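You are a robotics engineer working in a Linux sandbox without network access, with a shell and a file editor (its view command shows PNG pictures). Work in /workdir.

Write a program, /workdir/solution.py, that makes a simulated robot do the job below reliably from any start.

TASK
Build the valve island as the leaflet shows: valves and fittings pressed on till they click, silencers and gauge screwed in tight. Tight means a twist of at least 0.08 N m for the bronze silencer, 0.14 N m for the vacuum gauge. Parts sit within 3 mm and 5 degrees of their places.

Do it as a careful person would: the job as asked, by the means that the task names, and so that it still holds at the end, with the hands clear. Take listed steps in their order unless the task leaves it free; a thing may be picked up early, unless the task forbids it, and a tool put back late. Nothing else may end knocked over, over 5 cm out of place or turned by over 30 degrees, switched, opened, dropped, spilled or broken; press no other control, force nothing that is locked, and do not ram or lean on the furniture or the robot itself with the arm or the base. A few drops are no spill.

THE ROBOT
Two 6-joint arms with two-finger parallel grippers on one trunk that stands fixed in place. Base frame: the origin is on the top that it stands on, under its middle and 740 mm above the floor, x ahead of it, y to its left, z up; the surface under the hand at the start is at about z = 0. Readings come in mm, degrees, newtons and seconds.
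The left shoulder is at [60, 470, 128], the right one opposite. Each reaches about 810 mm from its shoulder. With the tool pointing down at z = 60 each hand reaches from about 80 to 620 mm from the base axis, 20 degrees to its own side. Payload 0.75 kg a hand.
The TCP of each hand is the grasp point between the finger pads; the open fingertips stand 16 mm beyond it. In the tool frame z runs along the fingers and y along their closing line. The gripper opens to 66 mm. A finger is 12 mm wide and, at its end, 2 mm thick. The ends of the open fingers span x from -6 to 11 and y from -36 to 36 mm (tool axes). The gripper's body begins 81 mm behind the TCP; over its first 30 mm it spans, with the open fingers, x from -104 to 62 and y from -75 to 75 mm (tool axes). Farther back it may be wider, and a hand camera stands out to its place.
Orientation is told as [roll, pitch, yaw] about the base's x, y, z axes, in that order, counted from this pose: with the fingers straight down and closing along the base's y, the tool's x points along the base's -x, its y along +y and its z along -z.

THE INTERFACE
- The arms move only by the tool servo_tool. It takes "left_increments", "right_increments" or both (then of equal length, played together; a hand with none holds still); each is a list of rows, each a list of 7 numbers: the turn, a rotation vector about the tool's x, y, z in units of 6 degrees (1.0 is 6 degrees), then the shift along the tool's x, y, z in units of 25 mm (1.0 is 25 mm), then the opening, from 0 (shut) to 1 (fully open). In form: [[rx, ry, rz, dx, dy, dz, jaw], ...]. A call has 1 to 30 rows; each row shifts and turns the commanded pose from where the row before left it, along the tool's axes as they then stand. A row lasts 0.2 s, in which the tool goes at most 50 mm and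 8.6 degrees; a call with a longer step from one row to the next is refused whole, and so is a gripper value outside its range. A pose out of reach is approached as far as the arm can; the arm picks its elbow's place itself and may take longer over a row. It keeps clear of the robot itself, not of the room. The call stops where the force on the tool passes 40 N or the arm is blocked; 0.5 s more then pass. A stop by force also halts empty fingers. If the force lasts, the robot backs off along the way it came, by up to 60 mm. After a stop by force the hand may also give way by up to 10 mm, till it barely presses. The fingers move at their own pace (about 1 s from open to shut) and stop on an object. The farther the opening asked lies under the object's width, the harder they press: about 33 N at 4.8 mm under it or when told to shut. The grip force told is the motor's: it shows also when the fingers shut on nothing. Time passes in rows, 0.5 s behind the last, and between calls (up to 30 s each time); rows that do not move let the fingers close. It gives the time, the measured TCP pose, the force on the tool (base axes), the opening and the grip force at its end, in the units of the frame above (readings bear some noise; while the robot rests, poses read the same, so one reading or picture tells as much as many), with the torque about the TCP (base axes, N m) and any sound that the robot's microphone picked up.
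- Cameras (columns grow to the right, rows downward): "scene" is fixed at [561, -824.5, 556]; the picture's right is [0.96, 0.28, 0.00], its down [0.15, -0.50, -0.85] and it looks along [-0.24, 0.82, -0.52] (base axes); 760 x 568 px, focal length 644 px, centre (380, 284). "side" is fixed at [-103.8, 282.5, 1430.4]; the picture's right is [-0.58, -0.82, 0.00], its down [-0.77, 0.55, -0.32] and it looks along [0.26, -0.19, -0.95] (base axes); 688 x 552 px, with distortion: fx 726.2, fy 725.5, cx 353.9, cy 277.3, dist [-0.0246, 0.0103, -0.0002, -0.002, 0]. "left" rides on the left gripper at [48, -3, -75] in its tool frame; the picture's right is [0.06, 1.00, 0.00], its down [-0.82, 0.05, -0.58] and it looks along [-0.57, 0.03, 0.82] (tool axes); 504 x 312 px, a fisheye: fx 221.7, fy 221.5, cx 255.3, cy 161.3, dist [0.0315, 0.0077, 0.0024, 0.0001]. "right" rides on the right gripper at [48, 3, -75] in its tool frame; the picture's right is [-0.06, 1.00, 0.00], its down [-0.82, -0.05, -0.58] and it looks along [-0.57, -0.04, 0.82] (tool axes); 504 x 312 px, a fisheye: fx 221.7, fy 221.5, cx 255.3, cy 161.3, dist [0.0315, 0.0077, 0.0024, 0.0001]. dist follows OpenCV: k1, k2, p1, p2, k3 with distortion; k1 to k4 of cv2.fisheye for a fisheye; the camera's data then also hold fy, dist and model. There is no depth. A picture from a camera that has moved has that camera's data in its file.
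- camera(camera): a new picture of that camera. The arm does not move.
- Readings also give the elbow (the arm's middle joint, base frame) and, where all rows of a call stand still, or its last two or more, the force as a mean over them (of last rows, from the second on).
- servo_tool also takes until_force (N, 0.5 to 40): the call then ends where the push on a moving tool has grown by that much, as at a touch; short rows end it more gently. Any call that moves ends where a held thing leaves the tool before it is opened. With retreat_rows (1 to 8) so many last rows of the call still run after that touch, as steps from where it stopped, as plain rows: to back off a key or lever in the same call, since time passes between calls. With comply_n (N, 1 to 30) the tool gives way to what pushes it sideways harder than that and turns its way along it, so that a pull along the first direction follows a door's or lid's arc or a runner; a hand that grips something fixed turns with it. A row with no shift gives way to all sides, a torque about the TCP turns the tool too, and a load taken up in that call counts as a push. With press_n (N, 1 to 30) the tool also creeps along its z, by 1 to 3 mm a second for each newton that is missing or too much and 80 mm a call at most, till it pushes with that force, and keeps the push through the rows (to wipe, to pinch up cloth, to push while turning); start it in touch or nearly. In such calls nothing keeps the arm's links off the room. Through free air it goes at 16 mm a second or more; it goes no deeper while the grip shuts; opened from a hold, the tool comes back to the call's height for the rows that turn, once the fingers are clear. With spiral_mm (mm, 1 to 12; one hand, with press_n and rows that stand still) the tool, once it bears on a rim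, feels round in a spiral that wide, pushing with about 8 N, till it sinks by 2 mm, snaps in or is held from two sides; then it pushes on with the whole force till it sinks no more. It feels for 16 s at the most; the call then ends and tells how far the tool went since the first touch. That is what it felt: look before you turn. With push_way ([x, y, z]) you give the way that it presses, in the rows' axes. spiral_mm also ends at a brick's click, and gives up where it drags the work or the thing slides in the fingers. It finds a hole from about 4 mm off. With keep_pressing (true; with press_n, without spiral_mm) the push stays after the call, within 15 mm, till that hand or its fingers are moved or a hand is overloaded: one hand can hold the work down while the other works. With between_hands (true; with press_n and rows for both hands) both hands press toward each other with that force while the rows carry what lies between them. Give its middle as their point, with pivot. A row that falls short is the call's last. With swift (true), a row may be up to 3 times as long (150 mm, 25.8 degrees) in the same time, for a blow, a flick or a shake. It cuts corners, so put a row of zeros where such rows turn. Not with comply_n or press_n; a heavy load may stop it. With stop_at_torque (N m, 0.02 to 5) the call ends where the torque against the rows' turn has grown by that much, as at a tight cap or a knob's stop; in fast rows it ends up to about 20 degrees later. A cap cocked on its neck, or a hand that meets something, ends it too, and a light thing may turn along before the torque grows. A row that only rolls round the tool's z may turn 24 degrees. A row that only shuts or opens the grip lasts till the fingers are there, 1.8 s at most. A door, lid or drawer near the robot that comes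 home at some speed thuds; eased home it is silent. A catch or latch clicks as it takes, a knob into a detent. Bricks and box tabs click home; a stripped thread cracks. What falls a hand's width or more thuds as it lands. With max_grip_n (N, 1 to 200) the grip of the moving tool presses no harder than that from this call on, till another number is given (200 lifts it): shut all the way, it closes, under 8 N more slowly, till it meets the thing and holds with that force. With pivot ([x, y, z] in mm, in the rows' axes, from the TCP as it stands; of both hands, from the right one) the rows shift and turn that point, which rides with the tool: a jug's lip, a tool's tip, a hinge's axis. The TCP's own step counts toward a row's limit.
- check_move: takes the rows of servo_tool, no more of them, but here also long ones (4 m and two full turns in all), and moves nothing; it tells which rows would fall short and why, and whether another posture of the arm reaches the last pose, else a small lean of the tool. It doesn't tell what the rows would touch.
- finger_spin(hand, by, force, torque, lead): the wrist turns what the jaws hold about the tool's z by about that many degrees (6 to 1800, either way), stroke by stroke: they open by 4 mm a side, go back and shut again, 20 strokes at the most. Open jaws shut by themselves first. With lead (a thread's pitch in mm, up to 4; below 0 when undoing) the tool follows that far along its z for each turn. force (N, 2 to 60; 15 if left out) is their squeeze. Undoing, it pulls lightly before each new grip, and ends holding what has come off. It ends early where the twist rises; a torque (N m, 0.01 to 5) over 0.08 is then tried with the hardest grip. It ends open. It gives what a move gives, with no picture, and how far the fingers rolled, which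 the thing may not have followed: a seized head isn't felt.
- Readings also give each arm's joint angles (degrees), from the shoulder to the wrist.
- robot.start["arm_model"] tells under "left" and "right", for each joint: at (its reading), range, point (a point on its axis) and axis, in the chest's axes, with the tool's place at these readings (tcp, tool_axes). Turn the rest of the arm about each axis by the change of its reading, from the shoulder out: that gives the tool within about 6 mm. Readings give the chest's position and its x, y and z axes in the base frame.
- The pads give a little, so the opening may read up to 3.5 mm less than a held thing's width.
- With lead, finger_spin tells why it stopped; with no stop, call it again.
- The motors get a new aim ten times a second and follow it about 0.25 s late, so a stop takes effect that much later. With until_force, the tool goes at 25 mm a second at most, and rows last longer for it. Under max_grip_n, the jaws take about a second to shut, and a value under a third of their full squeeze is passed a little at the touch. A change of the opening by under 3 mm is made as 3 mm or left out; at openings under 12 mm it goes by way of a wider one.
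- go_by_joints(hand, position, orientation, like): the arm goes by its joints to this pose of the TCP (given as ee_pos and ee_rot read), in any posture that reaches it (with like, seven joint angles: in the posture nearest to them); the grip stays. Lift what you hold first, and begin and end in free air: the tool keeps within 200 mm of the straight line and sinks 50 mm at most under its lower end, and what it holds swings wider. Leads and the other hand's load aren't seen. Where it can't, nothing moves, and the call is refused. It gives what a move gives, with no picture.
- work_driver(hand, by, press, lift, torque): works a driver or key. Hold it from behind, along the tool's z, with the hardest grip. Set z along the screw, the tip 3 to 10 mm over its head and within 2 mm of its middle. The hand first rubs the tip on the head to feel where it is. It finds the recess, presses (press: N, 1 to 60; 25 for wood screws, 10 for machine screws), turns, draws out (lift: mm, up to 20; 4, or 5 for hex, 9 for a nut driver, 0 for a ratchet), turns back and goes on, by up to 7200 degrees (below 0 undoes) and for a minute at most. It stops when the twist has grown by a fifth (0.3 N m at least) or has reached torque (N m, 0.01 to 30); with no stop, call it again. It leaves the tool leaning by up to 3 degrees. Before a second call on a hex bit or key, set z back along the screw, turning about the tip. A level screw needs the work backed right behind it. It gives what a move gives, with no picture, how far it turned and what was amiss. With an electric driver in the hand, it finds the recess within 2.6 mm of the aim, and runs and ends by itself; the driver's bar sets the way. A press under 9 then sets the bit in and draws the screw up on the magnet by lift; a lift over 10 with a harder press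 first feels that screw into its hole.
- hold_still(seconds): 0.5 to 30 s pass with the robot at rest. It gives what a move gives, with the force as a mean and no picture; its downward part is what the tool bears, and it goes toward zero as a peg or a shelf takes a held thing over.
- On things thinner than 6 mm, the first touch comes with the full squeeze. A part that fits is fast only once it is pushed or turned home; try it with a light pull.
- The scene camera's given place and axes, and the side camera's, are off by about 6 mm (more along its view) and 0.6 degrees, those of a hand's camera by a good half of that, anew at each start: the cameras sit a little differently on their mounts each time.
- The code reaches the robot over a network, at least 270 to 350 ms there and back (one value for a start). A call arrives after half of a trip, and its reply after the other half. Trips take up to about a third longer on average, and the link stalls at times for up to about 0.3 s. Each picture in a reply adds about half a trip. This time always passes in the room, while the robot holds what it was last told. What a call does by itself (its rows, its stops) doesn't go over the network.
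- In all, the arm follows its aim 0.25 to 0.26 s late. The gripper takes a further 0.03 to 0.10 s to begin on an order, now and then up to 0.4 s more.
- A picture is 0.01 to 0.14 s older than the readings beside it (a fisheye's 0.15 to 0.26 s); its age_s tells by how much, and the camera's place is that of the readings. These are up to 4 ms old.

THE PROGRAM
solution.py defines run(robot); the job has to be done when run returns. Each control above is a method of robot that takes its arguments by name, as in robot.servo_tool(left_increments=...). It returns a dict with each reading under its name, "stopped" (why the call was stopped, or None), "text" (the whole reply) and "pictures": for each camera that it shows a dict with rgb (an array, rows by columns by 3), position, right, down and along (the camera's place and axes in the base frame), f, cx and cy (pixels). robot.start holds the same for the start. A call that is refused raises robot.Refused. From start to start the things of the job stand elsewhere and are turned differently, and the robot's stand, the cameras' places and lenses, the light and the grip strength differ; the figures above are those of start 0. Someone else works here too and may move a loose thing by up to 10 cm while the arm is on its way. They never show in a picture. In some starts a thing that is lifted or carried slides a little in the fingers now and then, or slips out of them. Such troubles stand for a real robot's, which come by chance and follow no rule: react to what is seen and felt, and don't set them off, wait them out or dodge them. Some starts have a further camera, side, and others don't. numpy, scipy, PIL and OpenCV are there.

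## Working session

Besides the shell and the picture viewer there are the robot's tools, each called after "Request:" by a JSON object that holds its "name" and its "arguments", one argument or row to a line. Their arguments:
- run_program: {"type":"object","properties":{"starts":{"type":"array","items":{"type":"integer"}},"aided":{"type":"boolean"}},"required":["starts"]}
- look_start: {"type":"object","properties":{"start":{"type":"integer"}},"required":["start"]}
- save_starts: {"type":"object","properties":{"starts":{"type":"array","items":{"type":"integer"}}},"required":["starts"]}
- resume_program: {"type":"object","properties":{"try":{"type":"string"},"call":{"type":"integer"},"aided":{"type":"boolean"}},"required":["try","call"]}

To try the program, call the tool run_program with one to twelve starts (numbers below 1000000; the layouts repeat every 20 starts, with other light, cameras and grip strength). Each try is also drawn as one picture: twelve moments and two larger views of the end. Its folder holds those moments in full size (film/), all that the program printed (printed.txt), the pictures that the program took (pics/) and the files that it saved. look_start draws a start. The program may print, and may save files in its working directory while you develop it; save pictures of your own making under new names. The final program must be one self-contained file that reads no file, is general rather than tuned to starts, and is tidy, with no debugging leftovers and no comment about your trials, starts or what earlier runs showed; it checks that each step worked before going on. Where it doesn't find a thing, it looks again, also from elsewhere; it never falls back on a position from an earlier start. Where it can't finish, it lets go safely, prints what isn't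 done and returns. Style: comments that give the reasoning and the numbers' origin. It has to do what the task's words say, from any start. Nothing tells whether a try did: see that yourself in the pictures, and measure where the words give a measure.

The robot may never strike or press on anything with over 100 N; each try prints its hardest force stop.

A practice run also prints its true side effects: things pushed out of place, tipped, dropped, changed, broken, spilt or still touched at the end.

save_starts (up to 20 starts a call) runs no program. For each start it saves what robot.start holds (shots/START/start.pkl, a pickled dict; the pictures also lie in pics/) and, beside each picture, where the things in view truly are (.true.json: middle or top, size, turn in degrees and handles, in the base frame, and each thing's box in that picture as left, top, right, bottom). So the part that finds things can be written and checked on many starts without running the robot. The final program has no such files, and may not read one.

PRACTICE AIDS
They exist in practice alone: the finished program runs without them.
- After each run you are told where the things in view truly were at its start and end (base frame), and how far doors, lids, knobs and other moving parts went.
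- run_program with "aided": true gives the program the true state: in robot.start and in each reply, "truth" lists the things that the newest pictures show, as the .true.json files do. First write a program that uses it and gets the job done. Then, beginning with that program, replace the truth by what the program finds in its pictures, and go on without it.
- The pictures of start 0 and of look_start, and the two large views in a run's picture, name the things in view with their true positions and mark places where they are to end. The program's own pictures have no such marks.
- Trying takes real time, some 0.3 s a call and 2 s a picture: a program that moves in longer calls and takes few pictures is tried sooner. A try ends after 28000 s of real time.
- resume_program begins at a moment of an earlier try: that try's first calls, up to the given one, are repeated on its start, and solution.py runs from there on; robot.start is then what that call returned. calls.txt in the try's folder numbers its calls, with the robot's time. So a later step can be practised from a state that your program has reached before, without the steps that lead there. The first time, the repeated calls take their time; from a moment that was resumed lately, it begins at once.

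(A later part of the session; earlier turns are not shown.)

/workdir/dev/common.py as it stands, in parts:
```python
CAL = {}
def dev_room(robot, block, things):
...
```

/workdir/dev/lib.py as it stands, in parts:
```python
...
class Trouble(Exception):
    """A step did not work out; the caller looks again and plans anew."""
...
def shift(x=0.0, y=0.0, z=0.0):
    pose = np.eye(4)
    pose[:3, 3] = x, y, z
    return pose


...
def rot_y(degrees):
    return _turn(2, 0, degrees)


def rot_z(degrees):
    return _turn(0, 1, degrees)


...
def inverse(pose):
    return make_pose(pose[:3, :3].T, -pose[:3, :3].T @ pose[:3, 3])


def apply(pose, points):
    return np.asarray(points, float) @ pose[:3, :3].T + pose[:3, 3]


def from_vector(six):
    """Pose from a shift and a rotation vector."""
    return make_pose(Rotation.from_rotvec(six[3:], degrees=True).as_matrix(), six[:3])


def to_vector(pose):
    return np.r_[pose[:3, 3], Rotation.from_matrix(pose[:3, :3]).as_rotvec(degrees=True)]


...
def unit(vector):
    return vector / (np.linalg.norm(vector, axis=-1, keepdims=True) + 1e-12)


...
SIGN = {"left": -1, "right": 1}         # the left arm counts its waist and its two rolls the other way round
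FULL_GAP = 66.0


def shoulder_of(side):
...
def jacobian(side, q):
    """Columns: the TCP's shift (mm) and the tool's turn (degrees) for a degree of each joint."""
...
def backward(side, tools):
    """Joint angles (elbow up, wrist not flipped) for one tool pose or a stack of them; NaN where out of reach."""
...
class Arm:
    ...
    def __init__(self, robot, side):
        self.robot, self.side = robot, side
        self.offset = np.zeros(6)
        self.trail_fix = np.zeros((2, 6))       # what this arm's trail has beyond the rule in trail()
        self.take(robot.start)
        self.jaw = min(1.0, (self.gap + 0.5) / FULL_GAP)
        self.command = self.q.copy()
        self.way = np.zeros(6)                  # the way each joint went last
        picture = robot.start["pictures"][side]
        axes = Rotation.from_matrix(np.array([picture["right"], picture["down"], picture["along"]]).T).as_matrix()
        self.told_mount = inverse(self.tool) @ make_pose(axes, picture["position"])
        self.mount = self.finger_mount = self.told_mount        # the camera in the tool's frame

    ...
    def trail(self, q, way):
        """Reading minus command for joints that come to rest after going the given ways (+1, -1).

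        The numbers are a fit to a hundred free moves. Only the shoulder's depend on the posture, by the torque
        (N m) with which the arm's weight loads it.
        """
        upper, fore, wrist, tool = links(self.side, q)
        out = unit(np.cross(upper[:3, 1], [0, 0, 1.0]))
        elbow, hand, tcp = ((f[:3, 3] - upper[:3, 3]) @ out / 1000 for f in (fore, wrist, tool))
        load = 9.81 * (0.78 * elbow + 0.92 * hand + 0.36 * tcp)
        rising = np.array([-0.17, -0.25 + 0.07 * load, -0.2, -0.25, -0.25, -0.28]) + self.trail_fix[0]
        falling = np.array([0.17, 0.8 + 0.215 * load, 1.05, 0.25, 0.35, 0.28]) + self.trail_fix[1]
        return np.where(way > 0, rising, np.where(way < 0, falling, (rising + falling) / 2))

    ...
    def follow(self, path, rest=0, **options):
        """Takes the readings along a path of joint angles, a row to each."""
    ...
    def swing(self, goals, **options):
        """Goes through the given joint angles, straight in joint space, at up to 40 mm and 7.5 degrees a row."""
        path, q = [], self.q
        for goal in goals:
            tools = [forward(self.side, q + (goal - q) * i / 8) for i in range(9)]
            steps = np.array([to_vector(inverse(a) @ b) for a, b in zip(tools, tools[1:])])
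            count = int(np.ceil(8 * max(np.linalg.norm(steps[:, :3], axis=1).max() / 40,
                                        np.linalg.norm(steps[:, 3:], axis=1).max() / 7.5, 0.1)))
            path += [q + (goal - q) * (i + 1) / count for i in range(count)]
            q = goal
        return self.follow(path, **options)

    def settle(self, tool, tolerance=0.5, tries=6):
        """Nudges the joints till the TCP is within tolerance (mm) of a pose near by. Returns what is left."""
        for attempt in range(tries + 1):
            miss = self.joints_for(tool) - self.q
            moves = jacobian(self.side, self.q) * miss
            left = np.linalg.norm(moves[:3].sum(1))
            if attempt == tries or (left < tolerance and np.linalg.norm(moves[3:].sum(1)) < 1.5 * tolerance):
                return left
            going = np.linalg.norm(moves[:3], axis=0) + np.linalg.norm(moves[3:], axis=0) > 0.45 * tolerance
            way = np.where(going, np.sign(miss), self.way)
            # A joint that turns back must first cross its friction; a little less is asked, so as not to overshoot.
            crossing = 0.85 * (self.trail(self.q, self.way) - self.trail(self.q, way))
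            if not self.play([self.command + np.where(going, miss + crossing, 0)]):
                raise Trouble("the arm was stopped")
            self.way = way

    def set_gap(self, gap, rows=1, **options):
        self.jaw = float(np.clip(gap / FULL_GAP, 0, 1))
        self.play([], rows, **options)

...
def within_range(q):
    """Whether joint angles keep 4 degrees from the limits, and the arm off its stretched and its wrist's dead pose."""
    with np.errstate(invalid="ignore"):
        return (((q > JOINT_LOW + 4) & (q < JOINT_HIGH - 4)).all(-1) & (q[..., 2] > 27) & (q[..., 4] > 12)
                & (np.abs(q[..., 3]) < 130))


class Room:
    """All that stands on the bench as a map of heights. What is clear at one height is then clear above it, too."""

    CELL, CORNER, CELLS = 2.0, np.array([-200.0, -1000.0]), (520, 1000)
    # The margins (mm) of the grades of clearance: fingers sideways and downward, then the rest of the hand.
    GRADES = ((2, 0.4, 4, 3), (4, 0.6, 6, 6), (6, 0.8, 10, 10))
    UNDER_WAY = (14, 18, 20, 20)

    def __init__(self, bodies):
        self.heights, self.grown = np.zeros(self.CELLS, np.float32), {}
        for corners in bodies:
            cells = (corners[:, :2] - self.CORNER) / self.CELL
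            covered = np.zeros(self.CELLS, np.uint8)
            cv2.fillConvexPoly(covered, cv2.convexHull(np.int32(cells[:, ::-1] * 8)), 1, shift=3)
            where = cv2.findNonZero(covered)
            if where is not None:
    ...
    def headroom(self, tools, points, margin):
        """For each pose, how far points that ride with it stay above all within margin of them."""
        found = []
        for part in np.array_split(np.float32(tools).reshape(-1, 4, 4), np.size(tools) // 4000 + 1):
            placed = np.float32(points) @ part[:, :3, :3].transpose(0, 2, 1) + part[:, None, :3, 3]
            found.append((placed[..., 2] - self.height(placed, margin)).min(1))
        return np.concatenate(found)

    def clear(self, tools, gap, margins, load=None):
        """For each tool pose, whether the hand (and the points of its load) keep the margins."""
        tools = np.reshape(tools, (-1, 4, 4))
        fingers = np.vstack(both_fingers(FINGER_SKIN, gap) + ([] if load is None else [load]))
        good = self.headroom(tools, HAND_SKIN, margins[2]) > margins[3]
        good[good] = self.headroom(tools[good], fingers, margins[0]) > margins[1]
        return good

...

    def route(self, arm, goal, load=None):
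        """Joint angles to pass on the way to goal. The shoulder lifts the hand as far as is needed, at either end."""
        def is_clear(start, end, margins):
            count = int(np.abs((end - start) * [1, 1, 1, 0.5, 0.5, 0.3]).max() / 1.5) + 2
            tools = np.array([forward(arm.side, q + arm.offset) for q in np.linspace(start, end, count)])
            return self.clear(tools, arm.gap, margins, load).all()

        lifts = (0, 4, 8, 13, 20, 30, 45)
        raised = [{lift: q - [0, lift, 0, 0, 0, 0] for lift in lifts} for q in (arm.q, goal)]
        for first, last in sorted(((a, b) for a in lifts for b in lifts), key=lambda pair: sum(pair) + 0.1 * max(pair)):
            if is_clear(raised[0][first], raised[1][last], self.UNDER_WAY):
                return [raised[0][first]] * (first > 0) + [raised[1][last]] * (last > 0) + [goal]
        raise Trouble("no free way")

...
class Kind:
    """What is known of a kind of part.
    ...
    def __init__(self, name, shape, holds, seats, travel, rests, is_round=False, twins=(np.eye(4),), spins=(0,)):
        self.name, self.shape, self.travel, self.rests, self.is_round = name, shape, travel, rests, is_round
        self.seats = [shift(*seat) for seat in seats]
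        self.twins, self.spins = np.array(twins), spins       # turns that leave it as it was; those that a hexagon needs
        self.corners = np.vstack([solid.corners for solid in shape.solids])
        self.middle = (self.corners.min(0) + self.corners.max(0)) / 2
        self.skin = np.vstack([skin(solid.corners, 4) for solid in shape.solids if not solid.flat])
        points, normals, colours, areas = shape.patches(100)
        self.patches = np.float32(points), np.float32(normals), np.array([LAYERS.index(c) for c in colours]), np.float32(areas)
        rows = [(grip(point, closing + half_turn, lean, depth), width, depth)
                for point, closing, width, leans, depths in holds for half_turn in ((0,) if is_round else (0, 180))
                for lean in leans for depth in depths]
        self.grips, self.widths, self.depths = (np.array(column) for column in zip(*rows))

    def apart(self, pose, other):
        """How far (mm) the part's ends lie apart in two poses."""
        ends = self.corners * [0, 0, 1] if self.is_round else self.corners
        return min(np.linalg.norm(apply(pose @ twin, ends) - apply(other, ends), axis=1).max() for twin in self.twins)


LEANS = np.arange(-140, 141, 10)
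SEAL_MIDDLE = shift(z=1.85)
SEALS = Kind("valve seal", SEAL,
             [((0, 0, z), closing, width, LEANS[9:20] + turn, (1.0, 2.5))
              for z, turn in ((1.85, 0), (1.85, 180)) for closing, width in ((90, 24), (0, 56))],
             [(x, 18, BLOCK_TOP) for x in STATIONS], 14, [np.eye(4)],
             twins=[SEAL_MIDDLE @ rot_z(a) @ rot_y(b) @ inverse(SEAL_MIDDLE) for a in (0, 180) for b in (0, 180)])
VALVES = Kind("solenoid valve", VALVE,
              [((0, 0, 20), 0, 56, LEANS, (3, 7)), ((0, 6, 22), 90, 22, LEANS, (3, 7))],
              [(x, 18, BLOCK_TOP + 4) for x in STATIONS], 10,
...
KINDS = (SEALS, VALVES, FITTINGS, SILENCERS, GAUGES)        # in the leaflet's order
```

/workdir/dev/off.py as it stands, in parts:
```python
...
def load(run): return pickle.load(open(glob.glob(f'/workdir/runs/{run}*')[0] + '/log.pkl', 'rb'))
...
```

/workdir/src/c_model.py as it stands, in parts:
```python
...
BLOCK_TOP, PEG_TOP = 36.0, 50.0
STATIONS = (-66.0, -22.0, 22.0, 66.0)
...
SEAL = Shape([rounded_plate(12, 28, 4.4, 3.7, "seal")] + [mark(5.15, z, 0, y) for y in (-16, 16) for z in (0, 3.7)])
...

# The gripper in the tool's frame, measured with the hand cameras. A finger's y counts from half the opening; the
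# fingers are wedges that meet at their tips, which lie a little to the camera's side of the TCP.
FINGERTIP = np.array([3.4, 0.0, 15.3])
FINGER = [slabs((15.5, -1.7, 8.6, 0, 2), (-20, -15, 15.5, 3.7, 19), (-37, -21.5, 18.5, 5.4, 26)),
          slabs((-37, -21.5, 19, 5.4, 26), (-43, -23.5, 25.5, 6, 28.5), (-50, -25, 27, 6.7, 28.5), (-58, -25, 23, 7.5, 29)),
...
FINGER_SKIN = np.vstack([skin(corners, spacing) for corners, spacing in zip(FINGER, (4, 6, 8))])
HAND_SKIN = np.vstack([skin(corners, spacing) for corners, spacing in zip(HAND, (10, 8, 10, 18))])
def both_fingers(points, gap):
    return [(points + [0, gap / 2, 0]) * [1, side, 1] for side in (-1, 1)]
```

View /workdir/tmp/a.png

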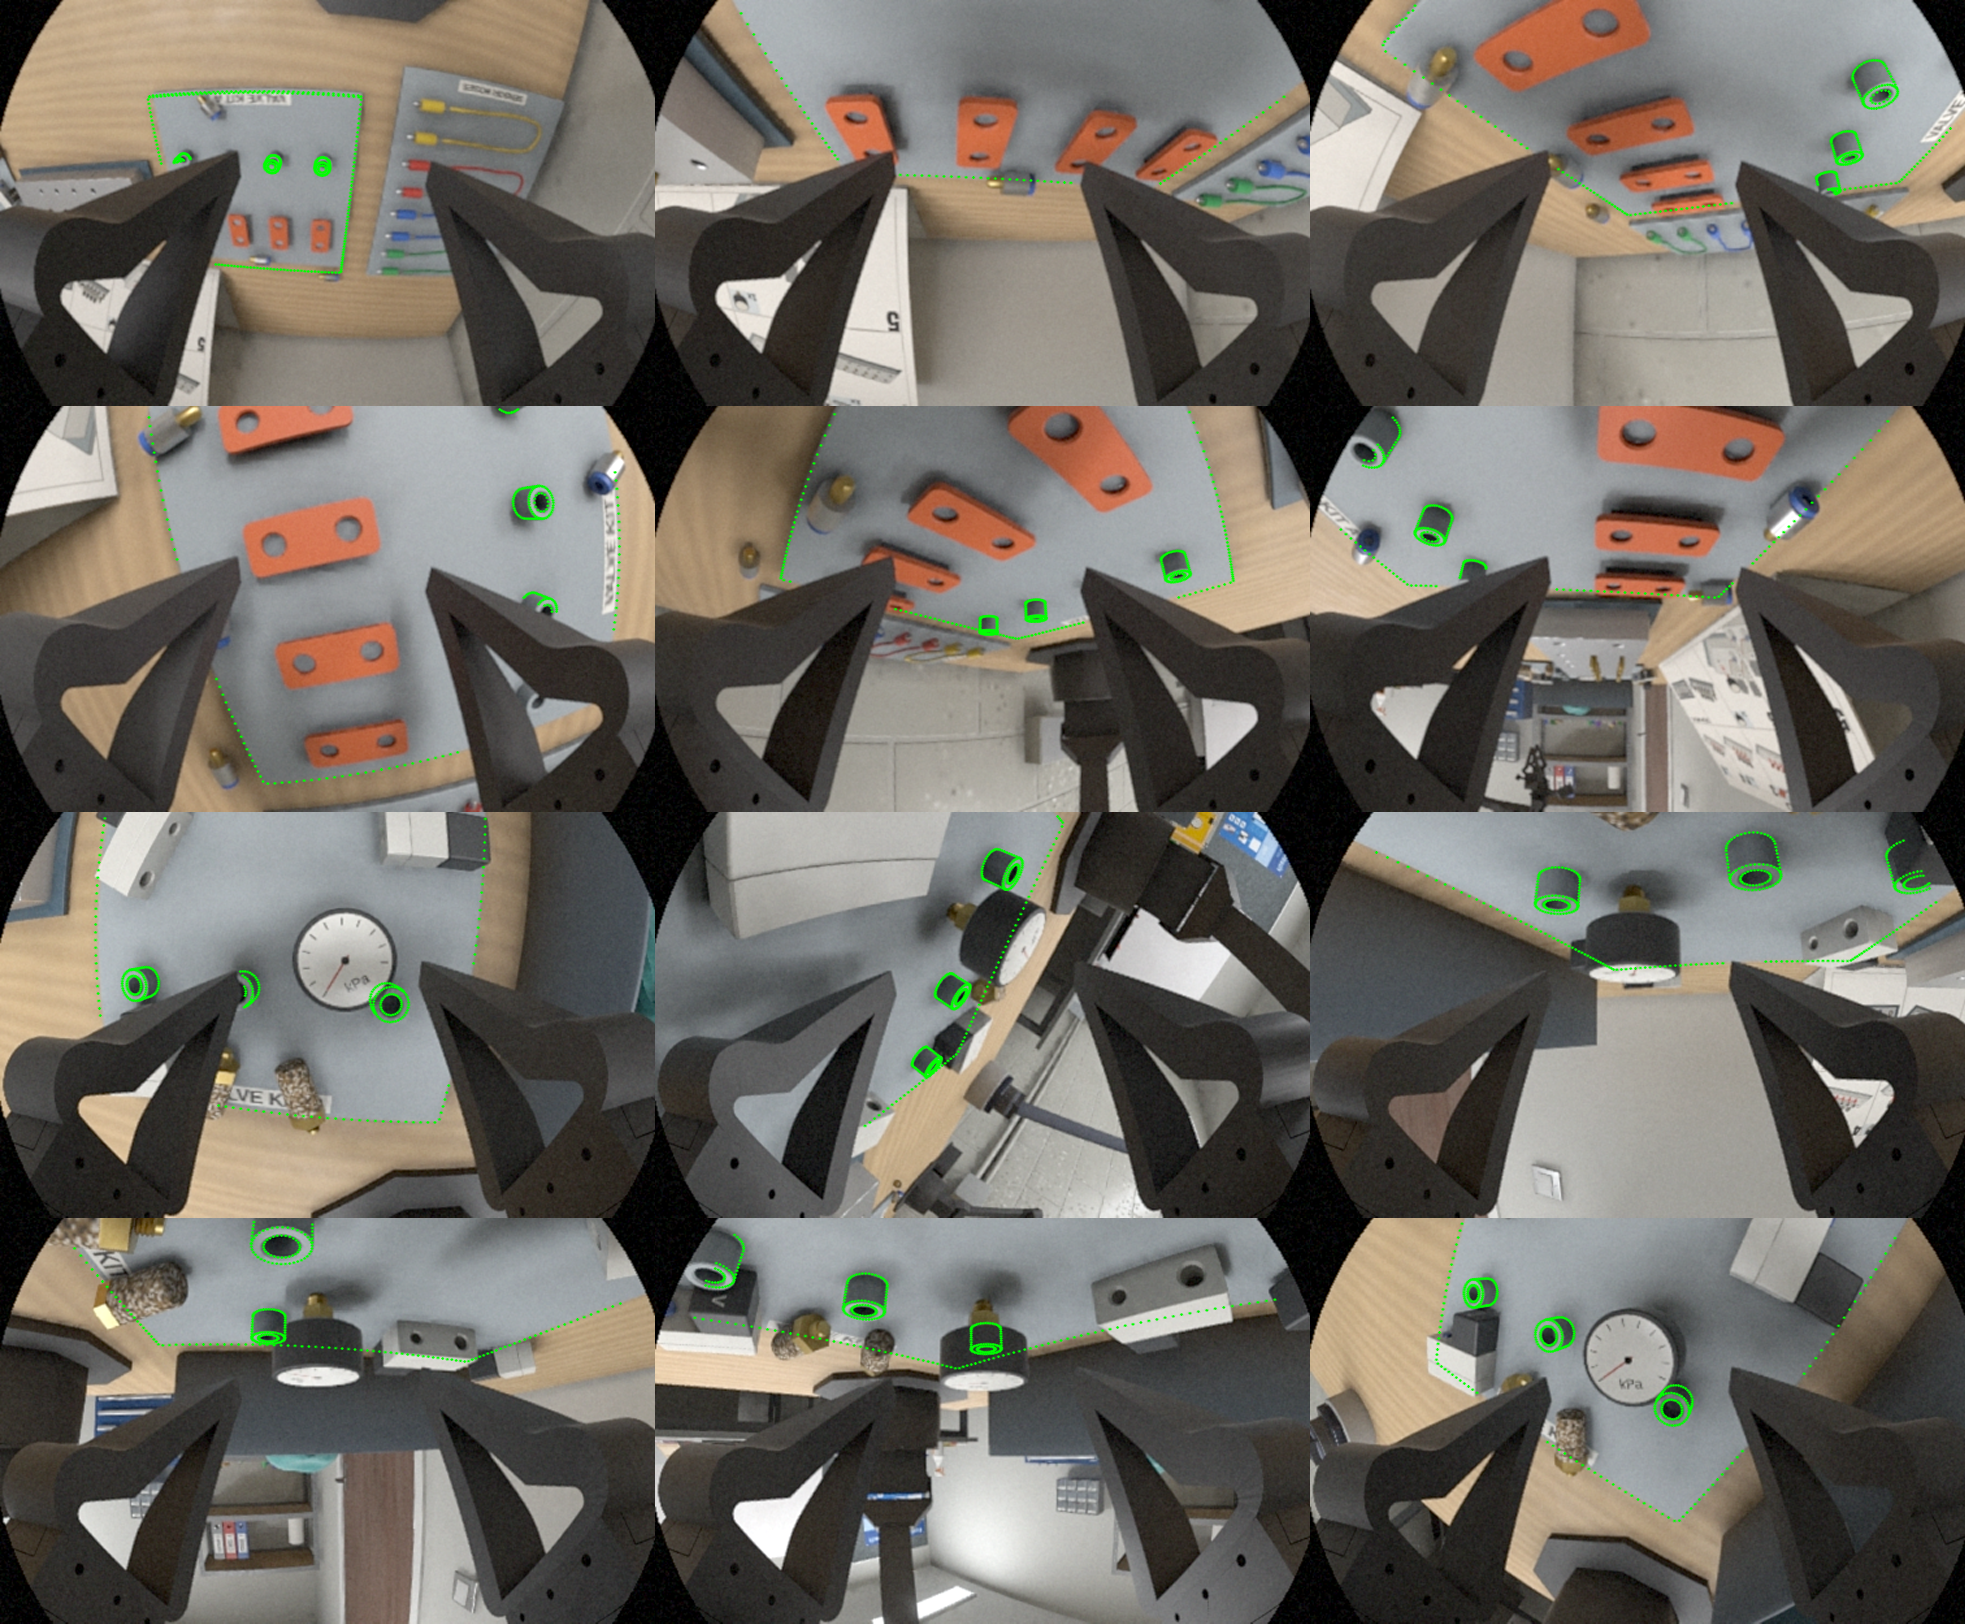

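```bash
cd /workdir && cat > build.sh <<'E'
#!/bin/bash
# usage: build.sh [dev files...]   (without dev files the lines marked #DBG are left out)
cd /workdir; cat src/*.py > dev/lib.py
if [ $# -gt 0 ]; then cat src/*.py "$@" > solution.py; else cat src/*.py | grep -v '#DBG' > solution.py; fi
python3 -c "import ast;ast.parse(open('solution.py').read())"
E
python3 - <<'E'
s=open('src/b_arm.py').read()
s=s.replace('''        self.trail_fix = np.zeros((2, 6))       # what this arm's trail has beyond the rule in trail()
''','''        self.bias = np.zeros(6)                 # what the trail has beyond its rule, as arrive() last found it
''')
s=s.replace(" + self.trail_fix[0]","").replace(" + self.trail_fix[1]","")
s=s.replace("return np.where(way > 0, rising, np.where(way < 0, falling, (rising + falling) / 2))","return self.bias + np.where(way > 0, rising, np.where(way < 0, falling, (rising + falling) / 2))")
a=s.index("    def settle("); b=s.index("    def set_gap(")
s=s[:a]+'''    def arrive(self, tool, way, point=FINGERTIP, tolerance=0.5, tries=4):
        """Brings a point of the tool exactly to its place near by, ready to go on along way. Returns what is left.

        Friction makes small corrections futile. But a run-up, in which each joint goes the way that it will go on,
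        ends alike each time; so it is repeated, with the last miss taken off.
        """
        q = self.joints_for(tool)
        if not np.isfinite(q).all():
            raise Trouble("a pose is out of reach")
        slopes = jacobian(self.side, q + self.offset)
        rate = np.linalg.solve(slopes, np.r_[way, 0, 0, 0])
        run_up = np.where(rate < 0, -1, 1) * np.maximum(8 * np.abs(rate), [0.3, 0.5, 0.6, 0.7, 0.7, 0.7])
        for attempt in range(tries):
            if not self.follow([q - run_up * share for share in (1, 1, 0.6, 0.25, 0)], rest=1):
                raise Trouble("the arm was stopped")
            miss = apply(self.tool, point) - apply(tool, point)
            print("      arrive", miss, to_vector(inverse(tool) @ self.tool)[3:])  #DBG
            if np.linalg.norm(miss) < tolerance or attempt == tries - 1:
                return np.linalg.norm(miss)
            self.bias = self.bias + np.linalg.solve(slopes, np.r_[miss.clip(-4, 4), 0, 0, 0])

'''+s[b:]
s=s.replace('''        path, q = [], self.q
        for goal in goals:''','''        path, q, self.bias = [], self.q, np.zeros(6)
        for goal in goals:''')
s=s.replace('''FULL_GAP = 66.0
''','''FULL_GAP = 66.0
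FINGERTIP = np.array([3.4, 0.0, 15.3])      # in the tool's frame: the tips lie a little to the camera's side of the TCP
''')
open('src/b_arm.py','w').write(s)
s=open('src/c_model.py').read()
s=s.replace('''FINGERTIP = np.array([3.4, 0.0, 15.3])
''','').replace('''A finger's y counts from half the opening; the
# fingers are wedges that meet at their tips, which lie a little to the camera's side of the TCP.''','''A finger's y counts from half the opening; the
# fingers are wedges that meet at their tips.''')
open('src/c_model.py','w').write(s)

s=open('src/e_room.py').read()
s=s.replace("(q[..., 2] > 27) & (q[..., 4] > 12)","(q[..., 2] > 27) & (q[..., 2] < 152) & (q[..., 4] > 12)")
s=s.replace('''    # The margins (mm) of the grades of clearance: fingers sideways and downward, then the rest of the hand.
    GRADES = ((2, 0.4, 4, 3), (4, 0.6, 6, 6), (6, 0.8, 10, 10))
    UNDER_WAY = (14, 18, 20, 20)
''','''    # Margins (mm): of the fingers sideways and downward, then of the rest of the hand.
    GRADES = ((2, 0.4, 4, 3), (4, 0.5, 6, 6), (6, 0.5, 10, 10))
    HOVER, UNDER_WAY = (10, 6, 10, 10), (14, 18, 20, 20)
''')
a=s.index("    def clear("); b=s.index("    def route(")
s=s[:a]+'''    def spare(self, tools, gap, margins, load=None):
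        """For each tool pose, how far the hand (and the points of its load) could sink and still keep the margins."""
        fingers = np.vstack(both_fingers(FINGER_SKIN, gap) + ([] if load is None else [load]))
        return np.minimum(self.headroom(tools, HAND_SKIN, margins[2]) - margins[3],
                          self.headroom(tools, fingers, margins[0]) - margins[1])

    def clear(self, tools, gap, margins, load=None):
        return self.spare(tools, gap, margins, load) > 0

    def grade(self, tools, width):
        """For each tool pose the best grade of clearance (0 for none) that it keeps while it closes on a width."""
        grades = np.where(self.clear(tools, width, self.GRADES[0]), 0, -1)
        for number, margins in enumerate(self.GRADES):
            left = np.flatnonzero(grades == number)
            grades[left] += self.clear(tools[left], opening(width, number + 1), margins)
        return grades.clip(0)

'''+s[b:]
s=s.replace('''class Room:''','''def opening(width, grade):
    """How far to open for a part; the more room there is, the wider."""
    return min(FULL_GAP, width + 3 + 3 * grade)


class Room:''')
open('src/e_room.py','w').write(s)

s=open('src/g_kind.py').read()
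a=s.index("LEANS = "); b=s.index("VALVES = ")
s=s[:a]+'''LEANS = np.arange(-140, 141, 10)
SEAL_MIDDLE = shift(z=1.85)
# A seal is so thin that its grips count from the lower corner of the 10.3 mm wide fingertips.
SEALS = Kind("valve seal", SEAL,
             [((0, 0, low + 5.15 * abs(np.sin(np.radians(lean)))), closing, width, [lean], [0]) for low in (0.9, -1.5)
              for closing, width in ((90, 24), (0, 56)) for lean in range(-50, 51, 10)],
             [(x, 18, BLOCK_TOP) for x in STATIONS], 14, [np.eye(4)],
             twins=[SEAL_MIDDLE @ rot_z(a) @ rot_y(b) @ inverse(SEAL_MIDDLE) for a in (0, 180) for b in (0, 180)])
'''+s[b:]
s=s.replace('''        rows = [(grip(point, closing + half_turn, lean, depth), width, depth)''','''        rows = [(grip(point, closing + half_turn, lean, depth), width, depth - point[2] * (not depth))''')
s=s.replace('''    def apart(self''','''    def tidy(self, pose):
        """The same placing of the part, told so that a seal's z points up and a round part's y lies level."""
        if self.is_round:
            return pose @ rot_z(np.degrees(np.arctan2(pose[2, 1], pose[2, 0])))
        return max((pose @ twin for twin in self.twins), key=lambda twin: round(twin[2, 2], 3))

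    def apart(self''')
open('src/g_kind.py','w').write(s)
E
cat > src/h_plan.py <<'E'


# ---------------------------------------------------------------- choosing grips

UP = np.array([0.0, 0.0, 1.0])
AZIMUTHS = np.array([rot_z(angle) for angle in range(0, 360, 15)])


def raised(poses, heights, way=UP):
    poses = np.array(poses)
    poses[..., :3, 3] += np.asarray(heights, float)[..., None] * way
    return poses


def way_out(tools):
    """The steepest way up on which the open fingers slide past what lies between them."""
    closing = tools[..., :3, 1]
    return unit(UP - closing * closing[..., 2:])


def hover_height(room, tools, gap, load=None, least=25):
    """How far above each pose the hand is free to swing."""
    return np.maximum(least, -room.spare(tools, gap, Room.HOVER, load))


def rate_grips(arm, kind, pose, room, least=25):
    """What each of a kind's grips costs with the part at pose (inf where it can't be had), its tool pose and grade.

    A round part can be gripped from any side, and the best side is taken.
    """
    tools = pose @ (AZIMUTHS if kind.is_round else AZIMUTHS[:1])[:, None] @ kind.grips
    lean = np.degrees(np.arccos(np.clip(-tools[..., 2, 2], -1, 1)))
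    tilt = np.degrees(np.arcsin(np.clip(np.abs(tools[..., 2, 1]), 0, 1)))       # of the closing line
    q = arm.joints_for(tools)
    usable = (lean < 62) & (tilt < 40) & within_range(q)
    grades = np.zeros(usable.shape, int)
    for width in set(kind.widths):
        these = usable & (kind.widths == width)
        grades[these] = room.grade(tools[these], width)
        these &= grades > 0
        hover = raised(tools[these], hover_height(room, tools[these], opening(width, 3), least=least) + 5)
        grades[these] *= within_range(arm.joints_for(hover))
    # Beside tight room, what costs is a tool that leans far, a stretched or folded arm, and joints near their limits.
    cost = (np.array([np.inf, 6, 2, 0])[grades] + (lean / 45) ** 4 + (lean / 45) ** 2 + (tilt / 12) ** 2
            + np.maximum(50 - q[..., 2], 0) / 8 + np.maximum(q[..., 2] - 135, 0) / 6 + np.maximum(q[..., 4] - 112, 0) / 8
            + np.maximum(30 - q[..., 4], 0) / 8 + (q[..., 3] / 80) ** 2 + (q[..., 5] / 160) ** 4
            + 0.15 * (kind.depths.max() - kind.depths))
    cost[grades == 0] = np.inf
    side, index = cost.argmin(0), np.arange(len(kind.grips))
    return cost[side, index], tools[side, index], grades[side, index]


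class Move:
    """One pick and place. grip is the tool's pose in the part's frame; goal is the part's pose at the end."""

    def __init__(self, arm, width, grip, pick_grade, goal, put_grade):
        self.arm, self.width, self.grip, self.goal = arm, width, grip, goal
        self.pick_gap, self.put_gap = opening(width, pick_grade), opening(width, put_grade)


def plan_moves(arms, kind, pose, seat, room, spots):
    """The cheapest chain of moves from pose to seat, by way of rests on the bench's free spots.

    Returns its cost, its first move and whether that one ends on the seat.
    """
    def node(pose, lift=0.0, least=25):
        rated = [rate_grips(arm, kind, raised(pose, lift), room, least) for arm in arms]
        return pose, lift, *(np.concatenate(column) for column in zip(*rated))

    # A seal is let go just above its place, since the fingertips reach below it.
    lift = 3.0 * (kind is SEALS)
    twins = [twin for twin in kind.twins if twin[2, 2] > 0]
    nodes = [node(kind.tidy(pose))] + [node(seat @ twin, lift, kind.travel + 12) for twin in twins]
    ends = 1 + np.arange(len(twins))
    regrip = 5.0        # what a further move costs
    if min((nodes[0][2] + nodes[end][2]).min() for end in ends) > regrip + 2:
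        nodes += [node(kind.tidy(shift(*spot) @ rot_z(yaw) @ rest), lift / 2) for spot in spots for rest in kind.rests
                  for yaw in range(0, 360, 30)]
    costs = np.array([entry[2] for entry in nodes])
    hops = np.array([(cost + costs).min(1) for cost in costs]) + regrip
    np.fill_diagonal(hops, np.inf)
    hops[:, 0] = np.inf
    to_go = np.where(np.isin(np.arange(len(nodes)), ends), 0, np.inf)
    for _ in range(3):
        to_go = np.minimum(to_go, (hops + to_go).min(1))
    following = (hops[0] + to_go).argmin()
    if not np.isfinite(to_go[0]):
        return np.inf, None, False
    index = (costs[0] + costs[following]).argmin()
    (_, _, _, picks, pick_grades), (_, lift, _, puts, put_grades) = nodes[0], nodes[following]
    grip = inverse(pose) @ picks[index]
    move = Move(arms[index // len(kind.grips)], kind.widths[index % len(kind.grips)], grip, pick_grades[index],
                raised(puts[index], -lift) @ inverse(grip), put_grades[index])
    return to_go[0], move, following in ends
E
cat > tmp/pl1.py <<'E'
import sys; sys.path.insert(0,'dev')
from off import *
exec(open('dev/common.py').read().split('def all_truth')[0])
class A(FakeArm):
    def joints_for(s,t): return backward(s.side,t)-s.offset
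arms=[A('left',np.eye(4)),A('right',np.eye(4))]
K={k.name:k for k in KINDS}
out=pickle.load(open('tmp/poses2.pkl','rb'))
exec(open('dev/cal.py').read()); B={st:from_vector(np.array(c['block'])) for st,c in zip((0,4,9,12),CAL.values())}
print({k:to_vector(b) for k,b in B.items()})
for st,tag,idx,T in out:
    k=K[tag[0]]; block=B[st]; room=dev_room(None,block,[])
    for si in (0,-1):
        t=time.time(); c,m,last=plan_moves(arms,k,T,block@k.seats[si],room,[(220,0)])
        if m is None: print(st,tag,'none'); continue
        a,b=T@m.grip,m.goal@m.grip
        print(st,tag[0].ljust(16),si,'%.1f'%c,last,m.arm.side,m.width,'lean %.0f %.0f'%(np.degrees(np.arccos(-a[2,2])),np.degrees(np.arccos(-b[2,2]))),np.round(m.arm.joints_for(a)),np.round(m.arm.joints_for(b)),'%.1fs'%(time.time()-t))
E
./build.sh && python3 tmp/pl1.py | head -34
```

```text
{0: array([406.7 ,  40.92,   0.  ,   0.  ,   0.  , -87.69]), 4: array([395.9 , -57.26,   0.  ,   0.  ,   0.  , -83.1 ]), 9: array([400.21, -13.1 ,   0.  ,  -0.  ,  -0.  , -90.48]), 12: array([363.77, 100.43,   0.  ,   0.  ,   0.  , -88.02])}
0 bronze silencer  0 10.1 True left 19 lean 42 50 [ 61.  54.  52.  35.  45. -57.] [ 59.  31.  92. -54.  71. -63.] 0.1s
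0 bronze silencer  -1 9.8 True left 19 lean 42 50 [ 61.  54.  52.  35.  45. -57.] [ 62.  40.  75. -39.  97. -49.] 0.1s
0 push-in fitting  0 10.0 True left 16 lean 40 50 [ 13.  14. 125.  33.  71.  33.] [  35.   51.   55.   39.  106. -128.] 0.1s
0 push-in fitting  -1 10.0 True left 16 lean 40 50 [ 13.  14. 125.  33.  71.  33.] [ 73.  54.  51. -51.  81. 102.] 0.1s
0 push-in fitting  0 19.9 False left 16 lean 30 30 [ 36.  22. 104. -37.  38.  75.] [ 78.  51.  53. -20.  99. 139.] 0.5s
0 push-in fitting  -1 20.1 False left 16 lean 30 30 [ 36.  22. 104. -37.  38.  75.] [ 78.  51.  53. -20.  99. 139.] 0.4s
0 solenoid valve   0 15.2 False right 56 lean 2 10 [ 50.  -2. 135.   2.  45.  62.] [ 73.  38.  74.  -8.  75. -45.] 0.6s
0 solenoid valve   -1 13.9 True right 56 lean 50 50 [ 87.   8. 143. -62.  59. 149.] [37. 33. 88. 63. 45. 83.] 0.7s
0 solenoid valve   0 9.7 True right 56 lean 41 50 [ 52.  16. 123. -22.  77. -23.] [ 49.  50.  54.  48.  45. -69.] 0.0s
0 solenoid valve   -1 10.0 True right 56 lean 41 50 [ 52.  16. 123. -22.  77. -23.] [ 38.  33.  87.  62.  45. -95.] 0.0s
0 vacuum gauge     0 15.1 False right 42 lean 0 nan [11. 35. 76.  0. 69. 11.] [68. 36. 74. -0. 69. 68.] 0.6s
0 vacuum gauge     -1 15.1 False right 42 lean 0 nan [11. 35. 76.  0. 69. 11.] [68. 36. 74. -0. 69. 68.] 0.6s
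0 valve seal       0 5.0 True left 24 lean 0 0 [ 21.  19. 103.   0.  57.  21.] [45. 37. 70. -0. 74. 47.] 0.0s
0 valve seal       -1 6.3 True left 56 lean 20 20 [ 12.  17. 109.  25.  52. -94.] [ 49.  48.  51.  13.  66. -42.] 0.0s
4 bronze silencer  0 12.6 True right 19 lean 41 50 [ 82.  -1. 149. -52.  55. -40.] [ 49.  38.  78.  54.  31. -72.] 0.5s
4 bronze silencer  -1 12.6 True right 19 lean 41 50 [ 82.  -1. 149. -52.  55. -40.] [ 46.  51.  54.  52.  74. -95.] 0.5s
4 push-in fitting  0 15.2 False left 16 lean 0 0 [ 60.   5. 125.  -0.  50. -78.] [70. 37. 75.  0. 68. 40.] 0.5s
4 push-in fitting  -1 15.1 False left 16 lean 0 0 [ 60.   5. 125.  -0.  50. -78.] [70. 37. 75.  0. 68. 40.] 0.4s
4 push-in fitting  0 10.1 True left 16 lean 40 50 [14. 37. 84. 42. 73. 61.] [  41.   51.   55.   49.   88. -110.] 0.1s
4 push-in fitting  -1 9.9 True left 16 lean 40 50 [14. 37. 84. 42. 73. 61.] [ 70.  45.  68. -49.  32.  66.] 0.1s
4 solenoid valve   0 10.8 True right 56 lean 50 40 [  36.   29.  105.   20.   93. -162.] [ 44.  36.  77.  43.  49. 103.] 0.0s
4 solenoid valve   -1 10.8 True right 56 lean 50 40 [  36.   29.  105.   20.   93. -162.] [30. 25. 97. 49. 52. 84.] 0.0s
4 solenoid valve   0 15.8 False right 56 lean 0 nan [ 35.  16. 109.   0.  55. -28.] [ 69.  32.  83.  -0.  64. 129.] 0.6s
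4 solenoid valve   -1 13.7 True right 56 lean 30 60 [ 41.  33.  86. -10.  90. 161.] [ 23.  28. 104.  76.  59.  56.] 0.5s
4 vacuum gauge     0 5.0 True right 42 lean 0 0 [ 21.  -5. 132.   1.  53. -14.] [40. 25. 86.  0. 69.  3.] 0.2s
4 vacuum gauge     -1 5.0 True right 42 lean 0 0 [ 21.  -5. 132.   1.  53. -14.] [40. 25. 86.  0. 69.  3.] 0.2s
4 valve seal       0 5.5 True left 56 lean 10 10 [ 25.  17. 107.  12.  53. -78.] [ 51.  44.  57.   6.  71. -33.] 0.1s
4 valve seal       -1 10.0 True left 56 lean 40 40 [  9.  20. 115.  51.  56.  60.] [ 53.  53.  50.  27.  45. 136.] 0.0s
9 ('bronze silencer', (504.0, -339.0, 10.0)) none
9 ('bronze silencer', (504.0, -339.0, 10.0)) none
9 push-in fitting  0 16.2 False left 16 lean 18 30 [ 32.   1. 136.  13.  58.  30.] [ 79.  53.  51. -20.  99. -40.] 0.5s
9 push-in fitting  -1 16.3 False left 16 lean 18 30 [ 32.   1. 136.  13.  58.  30.] [ 79.  53.  51. -20.  99. -40.] 0.6s
9 push-in fitting  0 9.7 True left 16 lean 40 50 [ 22.  18. 118.  -6.  83.  -7.] [ 70.  52.  54. -45.  98. 118.] 0.1s/workdir/tmp/pl1.py:17: RuntimeWarning: invalid value encountered in arccos
  print(st,tag[0].ljust(16),si,'%.1f'%c,last,m.arm.side,m.width,'lean %.0f %.0f'%(np.degrees(np.arccos(-a[2,2])),np.degrees(np.arccos(-b[2,2]))),np.round(m.arm.joints_for(a)),np.round(m.arm.joints_for(b)),'%.1fs'%(time.time()-t))
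```

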